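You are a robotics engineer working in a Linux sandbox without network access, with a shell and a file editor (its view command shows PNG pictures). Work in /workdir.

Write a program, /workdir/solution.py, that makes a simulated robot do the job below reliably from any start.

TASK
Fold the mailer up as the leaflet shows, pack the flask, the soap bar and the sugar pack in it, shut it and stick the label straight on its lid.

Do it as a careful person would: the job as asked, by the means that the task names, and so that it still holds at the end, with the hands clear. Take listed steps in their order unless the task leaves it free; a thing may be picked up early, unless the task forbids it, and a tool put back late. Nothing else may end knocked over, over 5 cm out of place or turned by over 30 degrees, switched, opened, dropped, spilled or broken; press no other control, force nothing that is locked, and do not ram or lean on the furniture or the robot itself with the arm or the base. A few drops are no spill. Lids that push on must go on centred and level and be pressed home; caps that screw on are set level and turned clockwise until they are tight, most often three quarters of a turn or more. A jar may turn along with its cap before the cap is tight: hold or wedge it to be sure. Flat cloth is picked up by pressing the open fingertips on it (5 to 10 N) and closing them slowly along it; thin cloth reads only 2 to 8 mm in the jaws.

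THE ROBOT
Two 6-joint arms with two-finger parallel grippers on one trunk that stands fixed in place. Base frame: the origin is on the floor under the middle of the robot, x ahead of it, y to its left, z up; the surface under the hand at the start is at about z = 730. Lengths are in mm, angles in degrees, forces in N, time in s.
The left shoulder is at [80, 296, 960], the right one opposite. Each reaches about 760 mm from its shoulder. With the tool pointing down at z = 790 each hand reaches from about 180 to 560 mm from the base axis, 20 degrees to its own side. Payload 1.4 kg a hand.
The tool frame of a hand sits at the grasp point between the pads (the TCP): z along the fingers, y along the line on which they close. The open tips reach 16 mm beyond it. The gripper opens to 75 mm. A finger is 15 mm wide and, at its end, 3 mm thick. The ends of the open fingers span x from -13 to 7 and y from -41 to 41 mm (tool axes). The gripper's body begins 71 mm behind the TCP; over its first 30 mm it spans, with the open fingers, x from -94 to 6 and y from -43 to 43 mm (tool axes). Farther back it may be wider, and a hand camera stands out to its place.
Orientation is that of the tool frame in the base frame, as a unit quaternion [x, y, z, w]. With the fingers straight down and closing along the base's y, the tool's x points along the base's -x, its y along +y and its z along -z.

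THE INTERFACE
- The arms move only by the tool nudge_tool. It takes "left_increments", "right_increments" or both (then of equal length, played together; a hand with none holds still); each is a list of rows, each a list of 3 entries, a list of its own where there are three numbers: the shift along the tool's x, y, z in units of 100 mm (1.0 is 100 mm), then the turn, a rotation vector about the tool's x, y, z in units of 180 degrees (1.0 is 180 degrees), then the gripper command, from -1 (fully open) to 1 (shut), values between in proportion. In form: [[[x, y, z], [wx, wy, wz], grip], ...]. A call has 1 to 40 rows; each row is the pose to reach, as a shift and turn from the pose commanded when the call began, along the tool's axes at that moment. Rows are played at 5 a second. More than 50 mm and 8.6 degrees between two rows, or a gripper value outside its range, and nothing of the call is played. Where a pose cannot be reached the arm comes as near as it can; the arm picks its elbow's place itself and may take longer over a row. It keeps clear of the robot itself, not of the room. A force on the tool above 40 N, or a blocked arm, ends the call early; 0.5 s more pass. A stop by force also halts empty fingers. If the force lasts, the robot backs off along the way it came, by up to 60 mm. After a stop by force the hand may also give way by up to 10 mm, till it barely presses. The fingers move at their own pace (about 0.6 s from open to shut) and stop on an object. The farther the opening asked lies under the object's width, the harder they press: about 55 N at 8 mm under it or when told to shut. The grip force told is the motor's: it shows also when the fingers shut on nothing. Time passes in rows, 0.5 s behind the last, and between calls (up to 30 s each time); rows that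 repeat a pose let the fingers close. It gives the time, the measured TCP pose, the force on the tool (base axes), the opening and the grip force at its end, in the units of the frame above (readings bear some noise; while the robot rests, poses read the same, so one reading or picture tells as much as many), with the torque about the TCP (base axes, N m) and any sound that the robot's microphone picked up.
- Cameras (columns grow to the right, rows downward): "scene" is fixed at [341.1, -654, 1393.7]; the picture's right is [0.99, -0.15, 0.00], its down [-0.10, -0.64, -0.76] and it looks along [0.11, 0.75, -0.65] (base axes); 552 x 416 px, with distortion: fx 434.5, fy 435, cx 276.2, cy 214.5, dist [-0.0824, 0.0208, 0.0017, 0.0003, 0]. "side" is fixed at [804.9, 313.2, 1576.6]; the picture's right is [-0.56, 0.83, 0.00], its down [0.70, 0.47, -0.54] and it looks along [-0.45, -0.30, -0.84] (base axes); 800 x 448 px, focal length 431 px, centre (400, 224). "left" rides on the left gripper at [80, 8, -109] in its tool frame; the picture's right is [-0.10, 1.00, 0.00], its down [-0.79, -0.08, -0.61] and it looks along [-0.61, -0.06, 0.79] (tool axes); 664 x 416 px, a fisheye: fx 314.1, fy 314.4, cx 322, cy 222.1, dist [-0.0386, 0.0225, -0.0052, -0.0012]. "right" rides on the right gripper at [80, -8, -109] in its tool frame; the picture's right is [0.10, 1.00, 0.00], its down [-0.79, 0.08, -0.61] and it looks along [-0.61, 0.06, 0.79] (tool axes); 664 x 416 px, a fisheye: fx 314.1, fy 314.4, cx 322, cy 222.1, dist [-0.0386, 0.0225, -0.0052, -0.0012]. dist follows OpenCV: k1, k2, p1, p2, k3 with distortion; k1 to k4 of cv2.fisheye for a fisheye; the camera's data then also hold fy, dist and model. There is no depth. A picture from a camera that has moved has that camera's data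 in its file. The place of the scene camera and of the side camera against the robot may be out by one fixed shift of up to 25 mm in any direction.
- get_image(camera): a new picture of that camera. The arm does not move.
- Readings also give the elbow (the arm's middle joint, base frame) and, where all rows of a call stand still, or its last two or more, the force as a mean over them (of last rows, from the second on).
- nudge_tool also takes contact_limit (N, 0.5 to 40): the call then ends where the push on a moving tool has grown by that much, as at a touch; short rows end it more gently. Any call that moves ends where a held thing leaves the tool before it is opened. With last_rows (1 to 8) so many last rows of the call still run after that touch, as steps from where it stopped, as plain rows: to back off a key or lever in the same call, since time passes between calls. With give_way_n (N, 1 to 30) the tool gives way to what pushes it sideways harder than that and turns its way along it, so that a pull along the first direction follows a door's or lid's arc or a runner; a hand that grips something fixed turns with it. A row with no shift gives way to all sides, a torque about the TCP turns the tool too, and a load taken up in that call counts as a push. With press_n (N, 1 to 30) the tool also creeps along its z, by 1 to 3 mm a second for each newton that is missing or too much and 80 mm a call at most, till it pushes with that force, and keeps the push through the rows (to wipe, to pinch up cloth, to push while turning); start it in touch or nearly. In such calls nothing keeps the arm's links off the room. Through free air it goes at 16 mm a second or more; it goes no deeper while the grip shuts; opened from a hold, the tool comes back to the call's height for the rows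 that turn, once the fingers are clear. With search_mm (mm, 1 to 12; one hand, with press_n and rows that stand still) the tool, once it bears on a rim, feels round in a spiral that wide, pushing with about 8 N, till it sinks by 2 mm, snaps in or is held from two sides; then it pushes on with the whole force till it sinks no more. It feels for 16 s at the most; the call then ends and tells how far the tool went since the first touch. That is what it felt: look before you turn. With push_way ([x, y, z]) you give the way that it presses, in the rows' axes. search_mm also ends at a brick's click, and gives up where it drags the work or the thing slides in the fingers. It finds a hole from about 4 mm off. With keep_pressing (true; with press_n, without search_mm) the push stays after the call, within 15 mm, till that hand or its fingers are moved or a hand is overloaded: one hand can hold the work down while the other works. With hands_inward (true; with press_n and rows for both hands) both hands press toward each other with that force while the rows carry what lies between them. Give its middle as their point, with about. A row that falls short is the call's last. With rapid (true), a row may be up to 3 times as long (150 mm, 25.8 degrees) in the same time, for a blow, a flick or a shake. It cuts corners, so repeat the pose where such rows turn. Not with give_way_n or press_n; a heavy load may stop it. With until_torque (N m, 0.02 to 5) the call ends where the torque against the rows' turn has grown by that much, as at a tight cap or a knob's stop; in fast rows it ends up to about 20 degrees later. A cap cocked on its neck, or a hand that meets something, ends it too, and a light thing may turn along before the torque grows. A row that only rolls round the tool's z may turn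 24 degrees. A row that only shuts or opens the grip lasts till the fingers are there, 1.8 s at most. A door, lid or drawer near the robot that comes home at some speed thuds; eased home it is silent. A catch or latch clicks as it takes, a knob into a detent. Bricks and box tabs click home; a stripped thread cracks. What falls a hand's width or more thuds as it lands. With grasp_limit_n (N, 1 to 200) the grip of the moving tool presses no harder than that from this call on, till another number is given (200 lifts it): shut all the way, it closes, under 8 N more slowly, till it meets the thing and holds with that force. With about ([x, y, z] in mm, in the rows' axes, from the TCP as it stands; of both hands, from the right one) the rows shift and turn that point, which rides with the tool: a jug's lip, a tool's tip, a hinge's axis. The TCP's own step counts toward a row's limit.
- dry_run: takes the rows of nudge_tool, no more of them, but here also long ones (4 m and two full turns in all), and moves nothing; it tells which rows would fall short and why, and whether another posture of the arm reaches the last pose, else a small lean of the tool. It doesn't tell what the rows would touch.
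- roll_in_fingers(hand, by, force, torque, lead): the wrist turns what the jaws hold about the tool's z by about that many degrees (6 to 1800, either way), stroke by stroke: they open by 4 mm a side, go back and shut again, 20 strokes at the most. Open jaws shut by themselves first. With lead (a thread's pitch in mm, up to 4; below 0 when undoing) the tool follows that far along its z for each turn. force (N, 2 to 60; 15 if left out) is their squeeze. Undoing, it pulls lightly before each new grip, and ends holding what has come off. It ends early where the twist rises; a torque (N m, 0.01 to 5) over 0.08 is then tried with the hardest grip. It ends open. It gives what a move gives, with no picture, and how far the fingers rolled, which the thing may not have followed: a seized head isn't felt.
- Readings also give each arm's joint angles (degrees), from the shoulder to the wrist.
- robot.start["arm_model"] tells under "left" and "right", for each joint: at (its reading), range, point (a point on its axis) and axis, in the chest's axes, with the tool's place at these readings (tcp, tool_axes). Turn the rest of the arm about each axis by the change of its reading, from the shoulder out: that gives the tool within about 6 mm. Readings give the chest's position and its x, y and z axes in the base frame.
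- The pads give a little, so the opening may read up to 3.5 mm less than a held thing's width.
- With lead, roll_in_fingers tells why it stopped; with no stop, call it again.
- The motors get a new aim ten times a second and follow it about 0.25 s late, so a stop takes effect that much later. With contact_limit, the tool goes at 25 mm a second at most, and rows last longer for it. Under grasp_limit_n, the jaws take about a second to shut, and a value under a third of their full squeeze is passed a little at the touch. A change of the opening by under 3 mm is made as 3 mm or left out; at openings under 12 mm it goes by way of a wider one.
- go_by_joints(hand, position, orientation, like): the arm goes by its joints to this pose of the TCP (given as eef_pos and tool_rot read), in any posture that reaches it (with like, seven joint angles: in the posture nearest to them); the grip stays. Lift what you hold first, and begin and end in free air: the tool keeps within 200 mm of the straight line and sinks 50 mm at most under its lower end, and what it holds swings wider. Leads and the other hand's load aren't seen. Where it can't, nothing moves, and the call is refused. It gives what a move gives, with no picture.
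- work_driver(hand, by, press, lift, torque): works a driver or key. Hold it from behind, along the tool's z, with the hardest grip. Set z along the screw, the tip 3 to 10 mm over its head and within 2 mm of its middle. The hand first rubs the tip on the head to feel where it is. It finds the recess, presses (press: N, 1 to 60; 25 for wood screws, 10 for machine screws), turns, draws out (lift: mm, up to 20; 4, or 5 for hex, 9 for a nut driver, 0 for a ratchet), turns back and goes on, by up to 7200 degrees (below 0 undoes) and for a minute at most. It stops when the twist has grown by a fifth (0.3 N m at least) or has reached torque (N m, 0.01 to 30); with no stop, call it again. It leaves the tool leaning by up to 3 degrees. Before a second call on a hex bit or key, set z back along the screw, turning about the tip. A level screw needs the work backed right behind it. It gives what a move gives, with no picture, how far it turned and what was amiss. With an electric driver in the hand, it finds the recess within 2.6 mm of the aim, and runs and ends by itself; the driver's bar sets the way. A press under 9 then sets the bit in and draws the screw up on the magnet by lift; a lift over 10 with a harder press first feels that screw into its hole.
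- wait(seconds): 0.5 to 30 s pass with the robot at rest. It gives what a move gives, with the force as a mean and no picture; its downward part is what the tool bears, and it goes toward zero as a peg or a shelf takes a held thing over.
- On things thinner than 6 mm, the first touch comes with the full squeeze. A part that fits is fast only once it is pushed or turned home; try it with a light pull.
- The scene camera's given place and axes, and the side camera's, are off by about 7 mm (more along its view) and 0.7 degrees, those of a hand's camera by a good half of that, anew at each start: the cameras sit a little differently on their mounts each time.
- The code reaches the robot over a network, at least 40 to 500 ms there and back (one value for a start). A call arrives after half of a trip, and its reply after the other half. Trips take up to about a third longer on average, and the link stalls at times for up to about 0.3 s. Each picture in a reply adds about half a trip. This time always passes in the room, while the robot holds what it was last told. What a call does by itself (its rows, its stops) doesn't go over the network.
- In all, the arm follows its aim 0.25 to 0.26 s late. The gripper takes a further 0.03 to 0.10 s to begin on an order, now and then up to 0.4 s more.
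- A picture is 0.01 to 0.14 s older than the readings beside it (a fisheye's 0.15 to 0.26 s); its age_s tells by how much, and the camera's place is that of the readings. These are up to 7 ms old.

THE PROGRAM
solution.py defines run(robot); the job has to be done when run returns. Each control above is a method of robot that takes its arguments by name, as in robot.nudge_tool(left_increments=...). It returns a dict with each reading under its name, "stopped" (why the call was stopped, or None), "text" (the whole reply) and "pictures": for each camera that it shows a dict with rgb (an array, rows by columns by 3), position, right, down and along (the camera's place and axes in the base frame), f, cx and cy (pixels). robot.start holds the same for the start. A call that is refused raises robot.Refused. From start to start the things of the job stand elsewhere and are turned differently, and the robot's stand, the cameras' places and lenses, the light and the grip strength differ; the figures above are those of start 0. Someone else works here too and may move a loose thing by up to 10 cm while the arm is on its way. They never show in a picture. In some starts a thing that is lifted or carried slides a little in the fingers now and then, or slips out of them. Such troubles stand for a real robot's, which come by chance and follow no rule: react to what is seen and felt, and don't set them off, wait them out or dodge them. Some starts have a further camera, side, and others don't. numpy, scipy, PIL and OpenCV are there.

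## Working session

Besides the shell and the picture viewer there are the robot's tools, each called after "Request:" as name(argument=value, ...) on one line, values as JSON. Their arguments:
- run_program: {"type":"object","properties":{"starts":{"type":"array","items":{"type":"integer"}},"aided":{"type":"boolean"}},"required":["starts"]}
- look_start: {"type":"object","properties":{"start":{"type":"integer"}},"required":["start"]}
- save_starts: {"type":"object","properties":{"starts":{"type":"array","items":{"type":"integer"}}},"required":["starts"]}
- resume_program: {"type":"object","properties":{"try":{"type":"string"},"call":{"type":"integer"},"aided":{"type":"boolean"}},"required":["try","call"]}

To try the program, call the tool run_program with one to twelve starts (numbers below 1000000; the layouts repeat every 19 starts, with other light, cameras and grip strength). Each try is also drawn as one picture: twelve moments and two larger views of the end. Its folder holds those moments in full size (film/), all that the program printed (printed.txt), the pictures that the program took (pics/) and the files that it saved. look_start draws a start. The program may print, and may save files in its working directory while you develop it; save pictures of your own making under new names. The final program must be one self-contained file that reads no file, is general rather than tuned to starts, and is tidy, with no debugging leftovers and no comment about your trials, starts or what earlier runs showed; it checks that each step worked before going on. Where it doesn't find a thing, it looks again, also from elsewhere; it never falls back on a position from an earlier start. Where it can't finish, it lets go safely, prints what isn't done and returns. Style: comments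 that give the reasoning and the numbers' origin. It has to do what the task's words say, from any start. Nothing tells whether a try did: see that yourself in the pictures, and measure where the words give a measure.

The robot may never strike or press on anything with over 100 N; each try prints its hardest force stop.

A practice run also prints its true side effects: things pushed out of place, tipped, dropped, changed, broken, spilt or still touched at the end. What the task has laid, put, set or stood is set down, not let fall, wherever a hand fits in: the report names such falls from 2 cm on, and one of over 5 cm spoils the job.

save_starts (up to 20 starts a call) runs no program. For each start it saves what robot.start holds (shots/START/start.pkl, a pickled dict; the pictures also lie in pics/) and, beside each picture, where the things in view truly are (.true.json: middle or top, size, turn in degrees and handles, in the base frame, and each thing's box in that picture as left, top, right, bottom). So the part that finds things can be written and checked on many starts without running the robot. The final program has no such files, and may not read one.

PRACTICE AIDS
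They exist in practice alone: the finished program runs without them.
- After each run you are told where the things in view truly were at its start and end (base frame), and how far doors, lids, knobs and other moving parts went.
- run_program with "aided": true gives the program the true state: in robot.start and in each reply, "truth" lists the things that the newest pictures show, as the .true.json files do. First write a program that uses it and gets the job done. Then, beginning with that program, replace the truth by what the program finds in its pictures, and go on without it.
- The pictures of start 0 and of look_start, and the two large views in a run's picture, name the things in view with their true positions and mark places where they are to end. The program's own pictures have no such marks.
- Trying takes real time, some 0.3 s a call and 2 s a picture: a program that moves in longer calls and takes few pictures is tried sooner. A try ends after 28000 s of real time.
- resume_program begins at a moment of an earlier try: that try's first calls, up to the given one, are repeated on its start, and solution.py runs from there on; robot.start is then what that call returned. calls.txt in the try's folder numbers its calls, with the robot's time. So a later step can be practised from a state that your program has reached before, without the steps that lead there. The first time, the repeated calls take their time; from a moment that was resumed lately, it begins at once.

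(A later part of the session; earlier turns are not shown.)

```bash
cd /workdir; cat src/base.py src/model.py src/fold.py
```

```text
import contextlib
import copy
import re

import cv2
import numpy as np
from scipy.ndimage import gaussian_filter1d
from scipy.optimize import least_squares
from scipy.spatial import cKDTree
from scipy.spatial.distance import cdist
from scipy.spatial.transform import Rotation

HANDS = ('left', 'right')
TABLE = 730.0
TIP = np.array([0, 0, 16.0])           # between the fingers' ends, in the tool frame
DOWN = np.diag([-1.0, 1.0, -1.0])      # tool pointing down, camera towards the robot


class Failure(Exception):
    """A step could not be done or did not hold."""


# ---------------------------------------------------------------- geometry

def from_rotvec(w):
    return cv2.Rodrigues(np.asarray(w, float))[0]


def rotvec(R):
    return Rotation.from_matrix(R).as_rotvec()


def rot(axis, deg):
    return from_rotvec(np.eye(3)['xyz'.index(axis)] * np.radians(deg))


def pose(p=(0, 0, 0), R=None):
    T = np.eye(4)
    T[:3, 3] = p
    if R is not None:
        T[:3, :3] = R
    return T


def twist(v):
    """A small pose from a shift (mm) and a rotation vector (degrees)."""
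    return pose(v[:3], from_rotvec(np.radians(v[3:])))


def untwist(T):
    return np.r_[T[:3, 3], np.degrees(rotvec(T[:3, :3]))]


def turn_about(point, axis, deg):
    R = from_rotvec(np.asarray(axis, float) * np.radians(deg))
    return pose(point - R @ point, R)


def inv(T):
    return pose(-T[:3, :3].T @ T[:3, 3], T[:3, :3].T)


def apply(T, pts):
    return np.asarray(pts, float) @ T[:3, :3].T + T[:3, 3]


def unit(v):
    v = np.asarray(v, float)
    return v / (np.linalg.norm(v, axis=-1, keepdims=True) + 1e-12)


def between(A, B, t):
    R = A[:3, :3] @ from_rotvec(t * rotvec(A[:3, :3].T @ B[:3, :3]))
    return pose(A[:3, 3] + t * (B[:3, 3] - A[:3, 3]), R)


def gap(A, B):
    """Distance (mm) and angle (degrees) between two poses."""
    cosine = (np.trace(A[:3, :3].T @ B[:3, :3]) - 1) / 2
    return np.linalg.norm(A[:3, 3] - B[:3, 3]), np.degrees(np.arccos(np.clip(cosine, -1, 1)))


def yaw(T):
    return np.degrees(np.arctan2(T[1, 0], T[0, 0]))


def wrap(deg):
    return (deg + 180) % 360 - 180


def cos(deg):
    return np.cos(np.radians(deg))


def sin(deg):
    return np.sin(np.radians(deg))


def upright(bearing, pitch=0.0, lean=0.0):
    """A hand's orientation. Its camera side points to this bearing (0 is x) and is
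    lowered by pitch; lean then tips the whole hand about that bearing, to the right as seen along it."""
    return rot('z', bearing) @ rot('x', lean) @ rot('y', pitch) @ np.diag([1.0, -1.0, -1.0])


# ---------------------------------------------------------------- the mailer
# Mailer frame: origin under the middle of the floor panel, X to the right, Y to the back, Z up.
# Outlines are those of the flat blank in mm, measured in rectified close-up pictures.

CARD = 3.0


class Panel:
    """A rigid piece of the blank, hinged to its parent along a crease."""

    def __init__(self, parent, at, out, outline):
        self.parent = parent
        self.out = np.array([*out, 0.0])                 # from the crease into the panel
        self.at = self.out * at + [0, 0, CARD / 2]       # a point on the crease
        self.axis = np.cross(self.out, [0, 0, 1.0])      # a positive turn raises the panel
        self.outline = np.array(outline, float)
        if cv2.contourArea(self.outline.astype(np.float32), True) < 0:
            self.outline = self.outline[::-1]


def make_panels():
    def across(half):
        return half + [(-x, y) for x, y in half[::-1]]

    def along(half):
        return half + [(x, -y) for x, y in half[::-1]]

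    panels = {
        'floor': Panel(None, 0, (0, 1), across([(103.3, -59), (103.3, 59)])),
        'front': Panel('floor', 59, (0, -1), across([(100.7, -59), (100.7, -122), (11, -122), (7.7, -114.3), (1, -111.1)])),
        'back': Panel('floor', 59, (0, 1), across([(100.7, 59), (100.7, 122)])),
        'lid': Panel('back', 122, (0, 1), across([(93.2, 122), (93.2, 237.3)])),
        'tuck': Panel('lid', 237.3, (0, 1), across([(88.3, 237.3), (88.3, 274.8), (85.6, 284.7), (78.4, 292), (68.4, 294.6)])),
    }
    ear = [(100.7, 62.3), (151.3, 62.3), (155.3, 66.2), (155.3, 104.2), (130.4, 118), (100.7, 119.8)]
    wing = [(93.2, 125), (99.2, 125.5), (111.1, 130.4), (129, 147.3), (146.6, 173.1), (146.6, 211.5), (93.2, 230.6)]
    for side, s in (('left', -1), ('right', 1)):
        for name, parent, at, outline in (
                ('front ear', 'front', 99.9, [(x, -y) for x, y in ear]),
                ('back ear', 'back', 99.9, ear),
                ('wing', 'lid', 92.1, wing),
                ('outer', 'floor', 103.3, along([(103.3, 60.5), (166.3, 60.5)])),
                ('top', side + ' outer', 166.3, along([(166.3, 56.5), (173.1, 56.4)])),
                ('inner', side + ' top', 173.1, along([(173.1, 56.4), (235, 53.4)]))):
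            panels[side + ' ' + name] = Panel(parent, at, (s, 0), [(s * x, y) for x, y in outline])
    return panels


PANELS = make_panels()
CREASES = list(PANELS)[1:]
SLOTS = [[(sx * x, sy * y) for x, y in ((95, 18.6), (95, 43.4), (99.5, 43.4), (99.5, 18.6))]
         for sx in (-1, 1) for sy in (-1, 1)]


def panel_poses(M, angles):
    """Where each panel's flat outline has got to, for the mailer's pose and its crease angles."""
    poses = {'floor': M}
    for name in CREASES:
        p = PANELS[name]
        poses[name] = poses[p.parent] @ turn_about(p.at, p.axis, angles.get(name, 0.0))
    return poses


def inside(polygon, pts):
    """Even-odd test of many points against one polygon."""
    x, y = pts[..., 0], pts[..., 1]
    result = np.zeros(x.shape, bool)
    for (x0, y0), (x1, y1) in zip(polygon, np.roll(polygon, -1, 0)):
        if y0 != y1:
            result ^= ((y0 > y) != (y1 > y)) & (x < x0 + (y - y0) * (x1 - x0) / (y1 - y0))
    return result


def make_edges(step=4.0):
    """Points along all panel borders: panel number, place, outward normal."""
    rows = []
    for k, (name, panel) in enumerate(PANELS.items()):
        loops = [panel.outline]
        if name == 'floor':
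            loops += [Panel(None, 0, (0, 1), slot).outline[::-1] for slot in SLOTS]
        for loop in loops:
            for a, b in zip(loop, np.roll(loop, -1, 0)):
                length = np.linalg.norm(b - a)
                d = (b - a) / length
                if length > 4:
                    n = max(int(length / step), 1)
                    rows += [[k, *(a + (b - a) * (i + 0.5) / n), d[1], -d[0]] for i in range(n)]
    rows = np.array(rows)
    return rows[:, 0].astype(int), rows[:, 1:3], rows[:, 3:5]


def make_rim(outline, step=25):
    """Points round a panel, close enough together for the fisheye's bent lines."""
    return np.vstack([np.linspace([*a, CARD / 2], [*b, CARD / 2], int(np.linalg.norm(b - a) / step) + 1, endpoint=False)
                      for a, b in zip(outline, np.roll(outline, -1, 0))])


EDGE_PANEL, EDGE_AT, EDGE_OUT = make_edges()
RIMS = {name: make_rim(panel.outline) for name, panel in PANELS.items()}


def first_hit(poses, eye, pts):
    """For rays from the eye through pts: how far off the nearest panel is met, and which (-1: none)."""
    rays = unit(pts - eye)
    best = np.full(len(pts), np.inf)
    which = np.full(len(pts), -1)
    for k, (name, panel) in enumerate(PANELS.items()):
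        T = poses[name]
        e = (eye - T[:3, 3]) @ T[:3, :3]
        d = rays @ T[:3, :3]
        t = ((CARD if e[2] > CARD / 2 else 0) - e[2]) / np.where(np.abs(d[:, 2]) < 1e-9, 1e-9, d[:, 2])
        at = e[:2] + d[:, :2] * t[:, None]
        hit = (t > 0) & (t < best) & inside(panel.outline, at)
        if name == 'floor':
            hit &= ~inside(SLOTS[-1], np.abs(at))
        best[hit], which[hit] = t[hit], k
    return best, which


# ---------------------------------------------------------------- folding

SIDES = {'left': -1, 'right': 1}        # the sign of the mailer's X
ROLLED = {'outer': 89.6, 'top': 80.4, 'inner': 98.9, 'front ear': 89.5, 'back ear': 89.5}


def sprung(peak):
    """The angle at which a crease comes to rest after it has been folded this far (measured on this card)."""
    return max(0.58 * (peak - 11), 0)


class Folder(Bot):
    """The steps that fold the blank."""

    def at(self, p, R, point=TIP):
        """The hand's pose with this point of the tool at p; p and R are in the mailer's frame."""
        return self.tracker.M @ pose(p, R) @ pose(-np.asarray(point, float))

    def dwell(self):
        """A crease takes its full set in about ten seconds."""
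        self.read(self.robot.wait(seconds=12))

    def against(self, name, angles, spot, R):
        """The pose in which the shut fingers just touch a panel's outer face, their tips at this spot of it."""
        P = panel_poses(self.tracker.M, {**self.tracker.angles, **angles})[name]
        T = pose(apply(P, [*spot, 0]), self.tracker.M[:3, :3] @ R) @ pose(-TIP)
        points = apply(inv(P) @ T, both(FINGER, 0))
        return pose(-points[inside(PANELS[name].outline, points), 2].max() * P[:3, 2]) @ T

    # ------------------------------------------------------------ one hand folds a panel that lies on the table

    def prise_pose(self, name, along, way, pitch, behind, tilt, opening, height=2):
        """The inner fingertip on the parent panel, `behind` the crease, with the hand tilted about it."""
        panel = PANELS[name]
        R = upright(np.degrees(np.arctan2(*way * panel.axis[1::-1])), pitch, way * tilt)
        tip = [5 if pitch else 0, -np.sign(R[:, 1] @ panel.out) * opening / 2, 16]
        return self.at(panel.at * [1, 1, 0] - behind * panel.out + along * panel.axis + height * UP, R, tip), tip

    def prise_plan(self, name, peak, tilt):
        """Where the inner finger stands, and the steps of one pass: tilt, jaw opening there, opening asked."""
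        panel, rest = PANELS[name], max(self.tracker.angles[name], 0)
        length = ((panel.outline - panel.at[:2]) @ panel.out[:2]).max()
        # The jaws open 75 mm; 5 mm are left beside the edge. The panel stops where its edge meets the inner pad.
        behind = max(min(70 - length * cos(rest), length * cos(180 - peak + tilt) / cos(tilt) + 3), 7)
        peak = min(peak, 180 + tilt - np.degrees(np.arccos(behind * cos(tilt) / length)))
        shut = (CARD + behind * sin(peak)) / sin(180 - peak + tilt)
        edge, high = behind + length * cos(rest), length * sin(rest)
        # Under about 36 degrees to the jaws' line the edge sticks to the pad and is lifted by the tilt alone;
        # beyond that it slides up the pad as the jaws close.
        if rest > 36:
            # The tilt comes before the closing: near the crease the outer tip would need so much force that the inner one slid.
            wide = behind * cos(tilt) + np.sqrt(max((0.7 * length) ** 2 - (behind * sin(tilt)) ** 2, 0))
            steps = [(0, min(edge, behind + 14), 0), (tilt, wide, 0), (tilt, shut, 0)]
        else:
            rise = min(high + behind * sin(tilt), length)
            slant = np.degrees(np.arcsin(rise / length))
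            steps = [(0 if rest > 8 else -3, edge, 18), (tilt, behind * cos(tilt) + length * cos(slant) - 2, 14)]
            if slant > 38 and peak > tilt + slant:
                steps.append((tilt, shut, 0))
            else:
                peak = tilt + slant
        return behind, steps, peak

    def prise_options(self, name):
        middle = (PANELS[name].outline @ PANELS[name].axis[:2]).mean()
        alongs = {'front': (55, -55, 85, -85, 28, -28), 'left inner': (0, 8, -8), 'right inner': (0, 8, -8)}
        return [(hand, along, way, pitch, tilt) for tilt, pitch in ((45, 30), (38, 30), (38, 15), (30, 30), (30, 15), (30, 0))
                for hand in (HANDS[::-1] if 'right' in name else HANDS)
                for along in alongs.get(name, [np.sign(middle) * 86]) for way in (1, -1)]

    def rate_prise(self, name, peak, card, hand, along, way, pitch, tilt):
        behind, steps, _ = self.prise_plan(name, peak, tilt)
        keys = []
        for angle, width, height in ((0, 75, 2), (*steps[-1][:2], 2), (0, 75, 80)):
            T, tip = self.prise_pose(name, along, way, pitch, behind, angle, width, height)
            keys.append((T, width, tip if height == 2 else None))
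        return self.rate(hand, keys, cards=[card] * 3) - (45 - tilt) / 100

    def prise(self, name, peak):
        """One pass: press the parent panel with one fingertip and bring the panel up with the other finger."""
        card = self.card({name: 0})
        hand, along, way, pitch, tilt = self.choose(
            self.prise_options(name), lambda *option: self.rate_prise(name, peak, card, *option), f'the {name} panel')
        behind, steps, peak = self.prise_plan(name, peak, tilt)

        def place(*state):
            return self.prise_pose(name, along, way, pitch, behind, *state)

        self.park(other(hand))
        self.approach(hand, lambda: place(0, 75, 80)[0], 75)
        T, tip = place(steps[0][0], 75)
        self.creep(hand, T, 36 * UP)
        self.go(hand, T, push=PRESS, point=tip)
        for k, (angle, width, squeeze) in enumerate(steps):
            T, tip = place(angle, width)
            self.go(hand, T, opening=[width - squeeze], push=PRESS, point=tip, grasp_limit_n=14,
                    speed=10 if squeeze and k else 5, hold=1 if k else 5)
        self.dwell()
        T, tip = place(tilt / 2, 75)
        self.go(hand, place(tilt, max(width, 50))[0], T, opening=[max(width, 50), 75], push=PRESS / 2, point=tip, speed=8, hold=0)
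        self.go(hand, place(10, 75, 10)[0], place(0, 75, 80)[0])
        self.look(hand, moved=8, changed={name: sprung(peak)})

    def fold_flat(self, name, least, peak):
        """Fold a panel, pass by pass, till it stays at the least angle or more."""
        for _ in range(12):
            if self.tracker.angles[name] >= least:
                return
            self.prise(name, peak)
        raise Failure(f'the {name} panel does not stay up')

    # ------------------------------------------------------------ pinching a panel that stands

    def pinch_pose(self, name, spot, heading, flip, angles=None):
        """The pads on this spot of a panel, with the fingers pointing along this heading in the flat blank.
        Flip (1 or -1) picks the side of the camera."""
        P = panel_poses(self.tracker.M, {**self.tracker.angles, **(angles or {})})[name]
        y, z = np.array([0, 0, flip]), np.array([cos(heading), sin(heading), 0])
        return P @ pose([*spot, CARD / 2], np.array([np.cross(y, z), y, z]).T) @ pose([0, 0, -8])

    def pinch(self, hand, place, opening=40, force=55, back=65, aside=0, push=None):
        """Close the jaws on card at the pose that place() gives once the hand has had a look.
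        For card that leans, they come in this far aside, along the mailer's X."""
        self.approach(hand, lambda: place() @ pose([0, 0, -back]), opening)
        T = place()
        self.creep(hand, pose(aside * self.tracker.M[:3, 0]) @ T, -50 * T[:3, 2])
< truncated lines 350-406 >
...rom the middle and lead the side through these sets of
        angles (outer wall, top strip, inner wall). Start gives the set at which it is taken."""
        chain, s = [f'{side} {part}' for part in ('outer', 'top', 'inner')], SIDES[side]

        def place(pitch, angles):
            return self.pinch_pose(chain[2], (s * X, 0), 90 + s * (90 - pitch), s, dict(zip(chain, angles)))

        def first(pitch):
            return place(pitch, start(*[self.tracker.angles[name] for name in chain]))

        def rating(pitch):
            keys = [(first(pitch) @ pose([0, 0, -80]), opening), (first(pitch), opening)] + [(place(pitch, stop), 3) for stop in stops]
            return self.rate(side, keys, self.posture(other(side)))

        pitch, = self.choose([(10,), (18,), (25,), (0,), (34,)], rating, f'the {side} side')
        self.pinch(side, lambda: first(pitch), opening, 55, 80)
        last = start(*[self.tracker.angles[name] for name in chain])
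        for stop in stops:
            self.go(side, *[place(pitch, row) for row in np.linspace(last, stop, 6)[1:]], speed=8, hold=8,
                    push=-5 * UP if stop[0] < 10 else None)
            last = stop
        self.let_go(side, opening, 80)

    def crease_side(self, side):
        """Swing a side up once, so that a finger can get under it. Then break the crease of the narrow top strip,
        which else stays straight while the soft one beside it takes the bend, and the tabs miss their slots."""
        chain = [f'{side} {part}' for part in ('outer', 'top', 'inner')]
        self.swing_side(side, 210, 30, lambda *rest: rest, (95, 0, 5), (45, 0, 15))
        self.look(side, moved=4, changed=dict(zip(chain, (42, 0, 32))))
        # The pads now cover the inner wall and the strip, and 3 mm more; the table backs the outer wall.
        self.swing_side(side, 171, 44, lambda outer, top, inner: (outer, top + inner / 2, 0), (4, 105, 0), (85, 30, 0), (45, 45, 0))
        self.look(side, moved=4, changed=dict(zip(chain, (40, 45, 10))))

    def raise_back(self, holder, site):
        """Swing the back wall up by its standing ears. A wrist turns through only half of the way, and the lid's
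        weight would tip the blank if it were let go, so the hands take turns. The holder stays."""
        for hand, start, end in ((other(holder), 0, 52), (holder, 46, 87)):
            s, name = SIDES[hand], hand + ' back ear'

            def place(slant, ear, angle):
                return self.pinch_pose(name, (s * 138, 86), 90 + s * (90 + slant), s, {name: ear, 'back': angle})

            def rating(slant, ear):
                T = place(slant, ear, start)
                return self.rate(hand, [(T @ pose([0, 0, -65]), 30), (T, 30), (place(slant, ear, end), 3)],
                                 self.posture(other(hand)), [self.card(), self.card(), self.card({'back': end})])

            grip = self.choose([(start + more, ear) for ear in (90, 86) for more in (0, -5, 5, -10)], rating, f'the {name}')
            self.pinch(hand, lambda: place(*grip, self.tracker.angles['back']), 36, aside=s * 45 * cos(self.tracker.angles[name]))
            if hand == holder:
                self.let_go(other(hand), 25)
            M, now = self.tracker.M, self.tracker.angles['back']
            goal = site if hand == holder else M
            self.go(hand, *[between(M, goal, t) @ inv(M) @ place(*grip, now + t * (end - now)) for t in np.linspace(0, 1, 7)[1:]],
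                    speed=8, push=-2 * UP)
            self.tracker.put(goal)
            self.look(other(holder), moved=8, changed={'back': end - 2, name: grip[1]})

    def side_pose(self, side, Y, Z, pitch):
        """The jaws astride the box's side, with their tips at this place."""
        return self.at([SIDES[side] * 100, Y, Z], upright(-90, pitch))

    def hold_back_ear(self, side):
        """Take over the back wall by this ear. The fingertips stand on the floor and keep the box from sliding."""
        def rating(pitch):
            T = self.side_pose(side, 16, 6, pitch)
            return self.rate(side, [(T @ pose([0, 0, -90]), 44), (T, 44)], self.posture(other(side)), [self.card()] * 2)

        pitch, = self.choose([(35,), (30,), (25,)], rating, f'the {side} back ear')
        self.pinch(side, lambda: self.side_pose(side, 16, 6, pitch), 44, back=90, push=-10 * UP)
        self.let_go(other(side), 30, 90)
        return pitch

    def draw_down(self, side, wall, pitch):
        """Push an ear's end down to the floor, which draws its wall upright."""
        Y = {'front': -16, 'back': 22}[wall]
        self.go(side, self.here(side))
        self.go(side, self.here(side), self.side_pose(side, Y, 30, pitch), opening=[30, 30], speed=8)
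        self.go(side, self.here(side), opening=[0], speed=10, grasp_limit_n=25, hold=4)
        self.go(side, self.side_pose(side, Y, 24, pitch), push=-16 * UP, hold=5)

    # ------------------------------------------------------------ rolling a side

    # The two fingertips' way, as distance from the box's middle and height: the leading one pushes the side up
    # and then folds the inner wall over and down, the other keeps the outer wall upright.
    ROLL = (((180, 80), (223, 19)), ((117, 81), (160, 20)), ((101, 86), (143, 26)), ((91, 93), (129, 39)), ((80, 90), (115, 45)),
            ((71, 82), (101, 44)), ((62, 66), (102, 34)), ((70, 42), (106, 30)), ((86, 38), (106, 36)), ((99.9, 38), (100, 38)))

    def roll_path(self, side, pitch, Y):
        s, keys = SIDES[side], []
        for lead, trail in self.ROLL:
            across = np.subtract(trail, lead)
            lean = 90 - np.degrees(np.arctan2(across[0], -across[1]))
            X, Z = lead + across / 2
            keys.append((self.at([s * X, Y, Z], upright(-90, pitch, -s * lean)), float(np.linalg.norm(across))))
        return keys

    def roll(self, side):
        def rating(*option):
            keys = self.roll_path(side, *option)
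            return self.rate(side, [keys[k] for k in (1, 5, 7, 9)], self.posture(other(side)), [None] * 2 + [self.card({side + ' outer': 90})] * 2)

        option = self.choose([(30, -5), (20, -20), (35, 5)], rating, f'the {side} side')
        self.approach(side, lambda: self.roll_path(side, *option)[0][0] @ pose([0, 0, -25]), 75)
        self.clicks[side] = 0
        for k, (T, opening) in enumerate(self.roll_path(side, *option)):
            self.go(side, T, opening=[opening], speed=6, grasp_limit_n=200, push=-3 * UP if k > 5 else None)
        self.tracker.loosen(0, {f'{side} {part}': angle for part, angle in ROLLED.items()})

    def press_tabs(self, side, forces):
        """Push down, harder step by step, till the side's two tabs have clicked."""
        T = self.here(side)
        for force in forces:
            if self.clicks[side] < 2:
                self.go(side, T, push=-force * UP, hold=5)
        self.go(side, T)

    def seat(self, side):
        """With the jaws just loose, push the rolled side down so that its tabs find their slots."""
        self.go(side, self.here(side), opening=[7.5], grasp_limit_n=200, hold=5)
        self.press_tabs(side, (8, 14, 20, 26))

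    def press_home(self, side):
        """Press on a rolled side's ridge with the shut fingers."""
        def place(bearing, lean, Z=66):
            return self.at([SIDES[side] * 99, -4, Z], upright(bearing, 0, lean * cos(bearing)))

        def rating(*option):
            return self.rate(side, [(place(*option), 0, TIP), (place(*option, 120), 0)], cards=[self.card()] * 2)

        option = self.choose([(bearing, lean) for lean in (8, 15) for bearing in (0, 180)], rating, f'the {side} ridge')
        self.approach(side, lambda: place(*option, 120), 0)
        self.creep(side, place(*option), 36 * UP)
        self.press_tabs(side, (8, 12, 16, 20, 25, 30))
        self.go(side, place(*option, 120))

    # ------------------------------------------------------------ the lid

    def lid_pose(self, spot, heading, flip, ahead=0):
        """As pinch_pose on the lid, but with the tips at the spot and the jaws' middle this far ahead of the card."""
        return self.pinch_pose('lid', spot, heading, flip) @ pose([0, flip * ahead, -8])

    def hold_lid(self, hand):
        """Pinch across a flat wing's crease, below the reach of the tuck flap."""
        s = SIDES[hand]

        def place(height, slope, flip):
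            return self.lid_pose((s * 74, height), 90 + s * (90 + slope), flip)

        def rating(*option):
            return self.rate(hand, [(place(*option) @ pose([0, 0, -85]), 40), (place(*option), 40)], cards=[self.card()] * 2)

        option = self.choose([(160, 25, s), (168, 25, -s), (160, 15, s), (168, 40, -s)], rating, 'the lid')
        self.park(other(hand))
        self.pinch(hand, lambda: place(*option), back=85)

    # The front fingertip's way over a flap: how far beyond the crease and ahead of the lid it is (mm),
    # and its push in these two directions (N). The creases take about 0.3 and 0.1 N m.
    TUCK = ((70, 30, 0, 0), (38, 30, 0, 0), (25, 36, 0, 0), (10, 39, -2, 0), (0, 40, -4.5, 0), (-5, 40, -5.5, 0))
    WING = ((72, -18, 0, 0), (40, -18, 0, 0), (35, 20, -1.3, 2.2), (20, 35, -2.2, 1.3), (0, 40, -2.5, 0), (-20, 35, -2.2, -1.3), (-38, 35, 0, 0))

    def fold_flap(self, hand, name, grips, way, peak=None):
        """One finger pushes a flap over and the jaws slide astride the fold; closing, they bring it to the peak angle.
        A grip is the place along the crease, and the fingers' heading and flip."""
        panel, width, depth = PANELS[name], 44, 38

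        def place(along, heading, flip, beyond, ahead, opening=width):
            slope = abs(np.tan(np.radians(heading))) if 'wing' in name else 0      # a wing is too narrow to be crossed aslant
            spot = panel.at + beyond * panel.out + (along + slope * beyond) * np.abs(panel.axis)
            return self.lid_pose(spot[:2], heading, flip, ahead - opening / 2)

        def rating(*grip):
            return self.rate(hand, [(place(*grip, *way[k][:2]), width) for k in (0, 1, -1)], self.posture(other(hand)),
                             [self.card()] * 2 + [self.card({name: 140})])

        grip = self.choose(grips, rating, f'the {name}')
        self.approach(hand, lambda: place(*grip, *way[0][:2]), width)
        lid = panel_poses(self.tracker.M, self.tracker.angles)['lid'][:3, :3]
        for beyond, ahead, outwards, forwards in way[1:]:
            self.go(hand, place(*grip, beyond, ahead), speed=6, push=lid @ (outwards * panel.out + forwards * UP))
        if peak:
            shut = CARD + depth * np.tan(np.radians(180 - peak))
            self.go(hand, place(*grip, -depth, shut - CARD / 2, shut), opening=[shut], speed=5, grasp_limit_n=200, hold=4)
        self.dwell()
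        if peak:
            self.go(hand, place(*grip, -30, 65, 75), place(*grip, 25, 65, 75), opening=[75, 75], speed=8)
        else:
            self.go(hand, place(*grip, 20, 38), place(*grip, 60, 34), speed=8)

    def turn_tuck(self, hand):
        """A push from behind would move the soft arms sooner than this long crease, so the flap is first turned in a pinch."""
        s = SIDES[hand]

        def place(pitch, angle):
            return self.pinch_pose('tuck', (s * 50, 275), -90 - s * pitch, s, {'tuck': angle})

        def rating(pitch):
            return self.rate(hand, [(place(pitch, 0) @ pose([0, 0, -65]), 40), (place(pitch, 80), 3)], self.posture(other(hand)))

        pitch, = self.choose([(55,), (45,), (35,)], rating, 'the tuck flap')
        self.pinch(hand, lambda: place(pitch, self.tracker.angles['tuck']))
        self.go(hand, *[place(pitch, angle) for angle in np.linspace(self.tracker.angles['tuck'], 80, 5)[1:]], speed=8)
        self.dwell()
        self.go(hand, place(pitch, 62), place(pitch, 46), speed=8)
        self.let_go(hand)
        self.look(hand, moved=4, changed={'tuck': 46})

    def fold_tuck(self, hand):
        s = SIDES[hand]
        self.fold_flap(hand, 'tuck', [(s * 50, -90 - s * pitch, s) for pitch in (40, 50, 60)], self.TUCK)
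        self.look(hand, moved=4, changed={'tuck': 60, 'lid': 0})

    def fold_wing(self, side):
        s = SIDES[side]
        self.fold_flap(side, side + ' wing', [(Y, 90 + s * (90 + slope), flip * s) for Y, slope, flip in
                                              ((170, 10, 1), (175, 20, 1), (180, 33, 1), (180, 18, -1), (180, 33, -1))], self.WING, 162)
        self.look(side, moved=4, changed={side + ' wing': 94, 'lid': 0})

    # The angles of lid and tuck flap, the hand's lean towards the front, its opening, and its push to the back and upwards (N).
    NIP = ((12, 64, 0, 54, -0.7, -1), (23, 72, 0, 54, -0.3, -1.8), (24, 86, -4, 54, 1.2, -3.4), (21, 98, -8, 54, 2, -4.6),
           (18, 110, -12, 54, 2.7, -6), (18, 112, -12, 40, 2.7, -6))
    SHUT = ((20, 112, -12, 40, 0.8, -3.5), (32, 112, -2, 40, 1, -3), (45, 112, 11, 40, 1.1, -2.6), (58, 112, 24, 40, 1.2, -2.4),
            (68, 112, 32, 40, 1.2, -2.2))

    def shut(self, hand):
        """Only the tuck flap's spring keeps the lid shut, so it is folded no further than it must be to pass the front wall.
        One fingertip pushes it down, the jaws nip the fold, and so they lead it into the box."""
        s = SIDES[hand]

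        def place(pitch, lid, tuck, lean, opening):
            R = rot('x', lean) @ upright(-90 + s * 90, pitch)
            tip = [5, -np.sign(R[1, 1]) * opening / 2, 16]
            flap = panel_poses(np.eye(4), {'back': 90, 'lid': lid, 'tuck': tuck})['tuck']
            return self.at(apply(flap, [0, PANELS['tuck'].at[1] + 36, 0]), R, tip), opening, tip

        def first(pitch):
            return place(pitch, self.tracker.angles['lid'], self.tracker.angles['tuck'], 0, 54)[0]

        def rating(pitch):
            return self.rate(hand, [(pose(30 * UP) @ first(pitch), 54)] + [place(pitch, *step[:4])[:2] for step in self.SHUT[::2]])

        pitch, = self.choose([(20,), (30,), (40,), (50,)], rating, 'the lid')
        self.approach(hand, lambda: pose(30 * UP) @ first(pitch), 54)
        self.creep(hand, first(pitch), 30 * UP)
        for *state, back, up in self.NIP + self.SHUT:
            T, opening, tip = place(pitch, *state)
            self.go(hand, T, opening=[opening], speed=6, push=self.tracker.M[:3, :3] @ [0, back, up], point=tip, grasp_limit_n=200)
        for angle, lean, opening, force in ((70, 30, 60, 2.5), (73, -10, 60, 3), (90, -10, 60, 5), (90, -10, 60, 10)):
            R = rot('x', lean) @ upright(-90 + s * 90, pitch)
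            tip = [5, np.sign(R[1, 1]) * opening / 2, 16]
            lid = panel_poses(np.eye(4), {'back': 90, 'lid': angle})['lid']
            self.go(hand, self.at(apply(lid, [0, PANELS['tuck'].at[1] - 34, 0]), R, tip), opening=[opening], speed=6, push=-force * UP, point=tip)
        self.dwell()
        self.go(hand, self.here(hand))
        self.go(hand, pose(90 * UP) @ self.here(hand))
        self.look(hand, 'scene', moved=8, changed={'lid': 88, 'tuck': 89})
```

```bash
cd /workdir; sed -n 122,190p src/fold.py; cat src/job.py
```

```text
    def pinch(self, hand, place, opening=40, force=55, back=65, aside=0, push=None):
        """Close the jaws on card at the pose that place() gives once the hand has had a look.
        For card that leans, they come in this far aside, along the mailer's X."""
        self.approach(hand, lambda: place() @ pose([0, 0, -back]), opening)
        T = place()
        self.creep(hand, pose(aside * self.tracker.M[:3, 0]) @ T, -50 * T[:3, 2])
        if push is not None:
            self.go(hand, T, push=push / 3)
        self.go(hand, T, opening=[0], grasp_limit_n=force, speed=10, hold=4, push=push)
        self.check_hold(hand)

    def check_hold(self, hand):
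        self.check(self.arms[hand].width > 1, f'the {hand} hand has no hold on the card')

    def let_go(self, hand, opening=35, back=65):
        T = self.here(hand)
        if self.arms[hand].push.any():
            self.go(hand, T)
        self.go(hand, T, opening=[opening], speed=10)
        self.go(hand, T @ pose([0, 0, -back]))

    def hold_front(self, holders, places, site=None):
        """Hold the front wall, and by it the mailer, with one of these hands, so far towards its own end.
        The hold has to fit at the site as well, if one is given. Returns the hand."""
        move = np.eye(4) if site is None else site @ inv(self.tracker.M)

        def place(hand, X, pitch):
            s = SIDES[hand]
            return self.pinch_pose('front', (s * X, -104), 90 + s * pitch, -s, {'front': max(self.tracker.angles['front'], 83)})

        def rating(*option):
            T = place(*option)
            return self.rate(option[0], [(T, 40), (T @ pose([0, 0, -65]), 40), (move @ T, 35)], cards=[card, card, None])

        card = self.card()
        option = self.choose([(hand, X, pitch) for pitch in (34, 26, 18) for hand in holders for X in places], rating, 'the front wall')
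        self.park(other(option[0]))
        self.pinch(option[0], lambda: place(*option))
        return option[0]

    def fold_front_ear(self, side):
        """The shut fingers sweep the ear round. The wall is held, or it would tip inwards and jam the ear on the floor."""
        name, s = side + ' front ear', SIDES[side]

        def path(bearing, pitch, lean):
            R = rot('x', -lean) @ upright(-90 + s * bearing, pitch)
            return [self.against(name, {name: angle}, (s * 136, -98), R) for angle in (-25, 0, 25, 50, 75, 100, 125, 155, 185)]

        def rating(*option):
            poses = path(*option)
            return self.rate(side, [(T, 0) for T in poses[::2] + [pose(45 * UP) @ poses[0]]], self.posture(other(side)))

        option = self.choose([(bearing, pitch, lean) for lean in (0, 10) for pitch in (30, 15) for bearing in (90, 60, 120, 30)],
                             rating, f'the {name}')
        self.approach(side, lambda: pose(45 * UP) @ path(*option)[0], 0)
        poses = path(*option)
        self.go(side, poses[0], hold=0)
        self.go(side, *poses[1:], speed=8, hold=15)
        self.go(side, *poses[-2:1:-1], pose(50 * UP) @ poses[2], speed=12)
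        self.look(side, moved=3, changed={name: sprung(172)})

    def swing_side(self, side, X, opening, start, *stops):
        """Pinch a side's inner wall at this distance from the middle and lead the side through these sets of
        angles (outer wall, top strip, inner wall). Start gives the set at which it is taken."""
        chain, s = [f'{side} {part}' for part in ('outer', 'top', 'inner')], SIDES[side]

        def place(pitch, angles):
            return self.pinch_pose(chain[2], (s * X, 0), 90 + s * (90 - pitch), s, dict(zip(chain, angles)))


# ---------------------------------------------------------------- the job

class Job(Packer):
    """The stages of the job. Each first brings the mailer to a site, then does what is still to do, and checks it."""

    def lacks(self, crease, least):
        return self.tracker.angles[crease] < least

    def require(self, crease, least):
        self.check(not self.lacks(crease, least), f'the {crease} panel stands at {self.tracker.angles[crease]:.0f} degrees, not {least} or more')

    def find_things(self):
        self.survey(list(LOOKS))
        self.find_leaflet()
        self.locate('label')

    def raise_ends(self, site):
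        self.drag(site)
        for side in HANDS:
            self.fold_flat(side + ' back ear', 90, 178)
            self.fold_flat(side + ' inner', 50, 118)

    def raise_front(self, site):
        self.drag(site)
        self.fold_flat('front', 78, 150)

    def crease_end(self, site, side):
        self.shift(site)
        holder = self.hold_front([other(side)], [72])
        for _ in range(2):
            if self.lacks(side + ' front ear', 85):
                self.fold_front_ear(side)
        self.require(side + ' front ear', 80)
        self.crease_side(side)
        self.let_go(holder)

    def fold_body(self, site):
        # While the lid lies flat, the leaflet may keep the blank short of its site.
        self.shift(max((pose([-back, 0, 0]) @ site for back in range(0, 100, 5)), key=lambda M: min(self.clearance(M), 8)))
        self.park('left')
        self.raise_back('left', site)
        pitch = self.hold_back_ear('right')
        self.roll('left')
        self.go('left', self.here('left'), opening=[5.5], hold=4)
        self.draw_down('right', 'front', pitch)
        self.seat('left')
        for opening in (30, 0):
            self.go('left', self.here('left'), opening=[opening], hold=5)
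        self.go('left', self.here('left'), push=-10 * UP)
        self.let_go('right', 30, 90)
        self.roll('right')
        self.seat('right')
        for hand in HANDS:
            self.let_go(hand, 30, 90)
            self.park(hand)
        self.look('scene', moved=6, changed={'front': 89, 'back': 89, 'lid': 0})

    def lock_sides(self):
        for side in HANDS:
            if self.clicks[side] < 2:
                self.park(other(side))
                self.press_home(side)
            self.check(self.clicks[side] >= 2, f'the tabs of the {side} side have not clicked home')

    def load(self, site, name):
        if name in self.things:
            self.shift(site)
            self.pack(name)

    def fold_flaps(self, site):
        self.shift(site)
        if self.lacks('tuck', 55) or self.lacks('right wing', 88):
            self.hold_lid('left')
            if self.lacks('tuck', 35):
                self.turn_tuck('right')
            if self.lacks('tuck', 55):
                self.fold_tuck('right')
            if self.lacks('right wing', 88):
                self.fold_wing('right')
            self.let_go('left', 35, 85)
        self.require('tuck', 55)
        self.require('right wing', 88)

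    def fold_left_wing(self, site):
        if self.lacks('left wing', 88):
            self.shift(site)
            self.hold_front(['right'], [45, 60])
            self.go('right', self.here('right'), push=-6 * UP)
            self.fold_wing('left')
            self.let_go('right')
        self.require('left wing', 88)

    def close(self, site):
        if self.lacks('lid', 85):
            self.shift(site)
            self.park('right')
            self.shut('left')
        self.require('lid', 85)
        self.choose_label_grip()        # the shut box cannot be shifted, so its site has to suit the label too

    def stick_label(self):
        hand, grip = self.take_label()
        self.lay_label(hand, grip)
        L = self.find_label(hand)
        self.smooth_label(hand, L)

    # ------------------------------------------------------------ choosing the site

    def best_site(self, stage, *args):
        """The mailer's pose at which a stage has room, found by rehearsing it. Moving it or an item costs a little too."""
        M, costs = self.tracker.M, {}

        def site(step):
            return pose(M[:3, 3] + [10 * step[0], 10 * step[1], 0], rot('z', yaw(M) + 3 * step[2]))

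        def cost(step):
            if step not in costs:
                area = self.work_area([site(step)])
                items = sum(np.clip(1 - self.things[name].distance(area).min() / 35, 0, 0.3) for name in ITEMS if name in self.things)
                rehearsal = Rehearsal(self, min(costs.values(), default=np.inf))
                rehearsal.want = 0.4 * items + 0.1 * any(step) + 0.012 * np.linalg.norm(step) + (site(step)[1, 3] / 250) ** 4
                with contextlib.suppress(Failure):
                    getattr(rehearsal, stage)(site(step), *args)
                costs[step] = rehearsal.want
            return costs[step]

        # The arms work best square to the mailer, with its middle about 360 mm ahead.
        square = [tuple(np.rint([(x - M[0, 3]) / 10, -share * M[1, 3] / 10, wrap(-90 - yaw(M)) / 3]).astype(int))
                  for x in (360, 330, 300) for share in (0, 1)]
        best = min([*square, (0, 0, 0)], key=cost)
        ways = sorted(np.array(list(np.ndindex(3, 3, 3))) - 1, key=np.linalg.norm)
        for size in (4, 2, 1):
            while True:
                # Steps along one axis come first; slanting ones only where much is still amiss.
                moves = [tuple(best + size * way) for way in ways if np.abs(way).sum() == 1 or cost(best) > 0.7]
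                better = next((move for move in moves if cost(move) < cost(best)), None)
                if better is None:
                    break
                best = better
        return site(best)

    # ------------------------------------------------------------ from stage to stage

    def withdraw(self):
        """Let go of the card and take both hands away."""
        for hand, arm in self.arms.items():
            if arm.adrift:
                self.anchor(hand)
            if not len(arm.load) and self.spare(self.posture(hand), card=self.card()) < 0:
                with contextlib.suppress(Failure):
                    self.let_go(hand, min(arm.width + 28, 75), 80)
        for hand in HANDS:
            self.park(hand)

    def review(self):
        """After a mishap, look at the mailer from both sides, trusting no crease."""
        for hand in HANDS:
            self.peer(hand, self.tracker.M[:3, 3], 300, (30, 45))
            self.look(hand, 'scene', moved=15, changed=self.tracker.angles if hand == HANDS[0] else None)

    def perform(self, stage, *args):
        if stage in AT_A_SITE:
            args = self.best_site(stage, *args), *args
            self.clear_way(self.sweep(args[0]))
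        getattr(self, stage)(*args)

    def attempt(self, what, stage, *args):
        """Do a stage; after a failure get clear, look again and take it up anew. Tells whether it is done."""
        for again in range(4):
            try:
                if again:
                    self.withdraw()
                    if self.things:
                        self.review()
                self.perform(stage, *args)
                return True
            except (Failure, self.robot.Refused) as trouble:
                print(f'Trouble with {what}: {trouble}')
        return False


class Rehearsal(Job):
    """Goes through a stage on the model alone, and adds up how short of room its steps are."""

    def __init__(self, job, limit):
        self.arms, self.tracker, self.clicks = copy.deepcopy((job.arms, job.tracker, job.clicks))
        self.things = {name: thing for name, thing in job.things.items() if name not in ITEMS}
        self.hands = {name: nearer(thing.T) for name, thing in job.things.items()}
        self.want, self.limit = 0, limit

    def note(self, score):
        self.want += max(0.55 - score, 0) ** 2
        if self.want > self.limit:
            raise Failure('a better site is known')

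    def choose(self, options, rating, what):
        option, score = self.best(options, rating)
        self.note(score)
        return option

    def go(self, hand, *path, opening=None, push=None, point=TIP, **_):
        arm = self.arms[hand]
        arm.goal = arm.q = arm.solve(path[-1], 0)
        arm.told = arm.goal if push is None else arm.goal + arm.give(arm.goal, push, point)
        if opening is not None:
            arm.opening = np.ravel(opening)[-1]
        self.note(0.45 + min(self.spare(self.posture(hand), touching=True) / 15, arm.leeway(arm.goal) / 10))

    def travel(self, hand, T, opening=None):
        self.go(hand, T, opening=opening)

    def creep(self, hand, T, back):
        self.go(hand, T)

    def look(self, *names, moved=0, changed=None):
        self.tracker.loosen(0, changed or {})

    def check(self, condition, trouble):
        pass

    def dwell(self):
        pass

    def drag(self, site):
        self.tracker.put(site)
        self.note(self.clearance(site) / 6 - 0.8)

    def shift(self, site):
        super().shift(site)
        self.drag(site)

    def fold_flat(self, name, least, peak):
        for rest in (0, least - 10):
            self.look(changed={name: rest})
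            self.prise(name, peak)
        self.look(changed={name: least})

    def load(self, site, name):
        self.shift(site)
        self.choose(self.GRIPS, lambda *grip: self.rate_berth(self.hands[name], name, *grip), name)


STAGES = (('finding the mailer', 'find_mailer'),
          ('finding the goods and the label', 'find_things'),
          ('creasing the back ears and inner walls', 'raise_ends'),
          ('raising the front wall', 'raise_front'),
          *[(f'creasing the {side} end', 'crease_end', side) for side in HANDS],
          ('rolling the sides over the ears', 'fold_body'),
          ('locking the sides', 'lock_sides'),
          *[(f'packing the {name}', 'load', name) for name in ITEMS],
          ('folding the tuck flap and the right wing', 'fold_flaps'),
          ('folding the left wing', 'fold_left_wing'),
          ('shutting the lid', 'close'),
          ('sticking the label on', 'stick_label'))
AT_A_SITE = ('raise_ends', 'raise_front', 'crease_end', 'fold_body', 'load', 'fold_flaps', 'fold_left_wing', 'close')


def run(robot):
    job, stages = Job(robot), list(STAGES)
    while stages and job.attempt(*stages[0]):
        del stages[0]
    try:
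        job.withdraw()
    except (Failure, robot.Refused) as trouble:
        print(f'The hands may not be clear: {trouble}')
    print('Not done: ' + '; '.join(what for what, *_ in stages) if stages else 'Done.')
```

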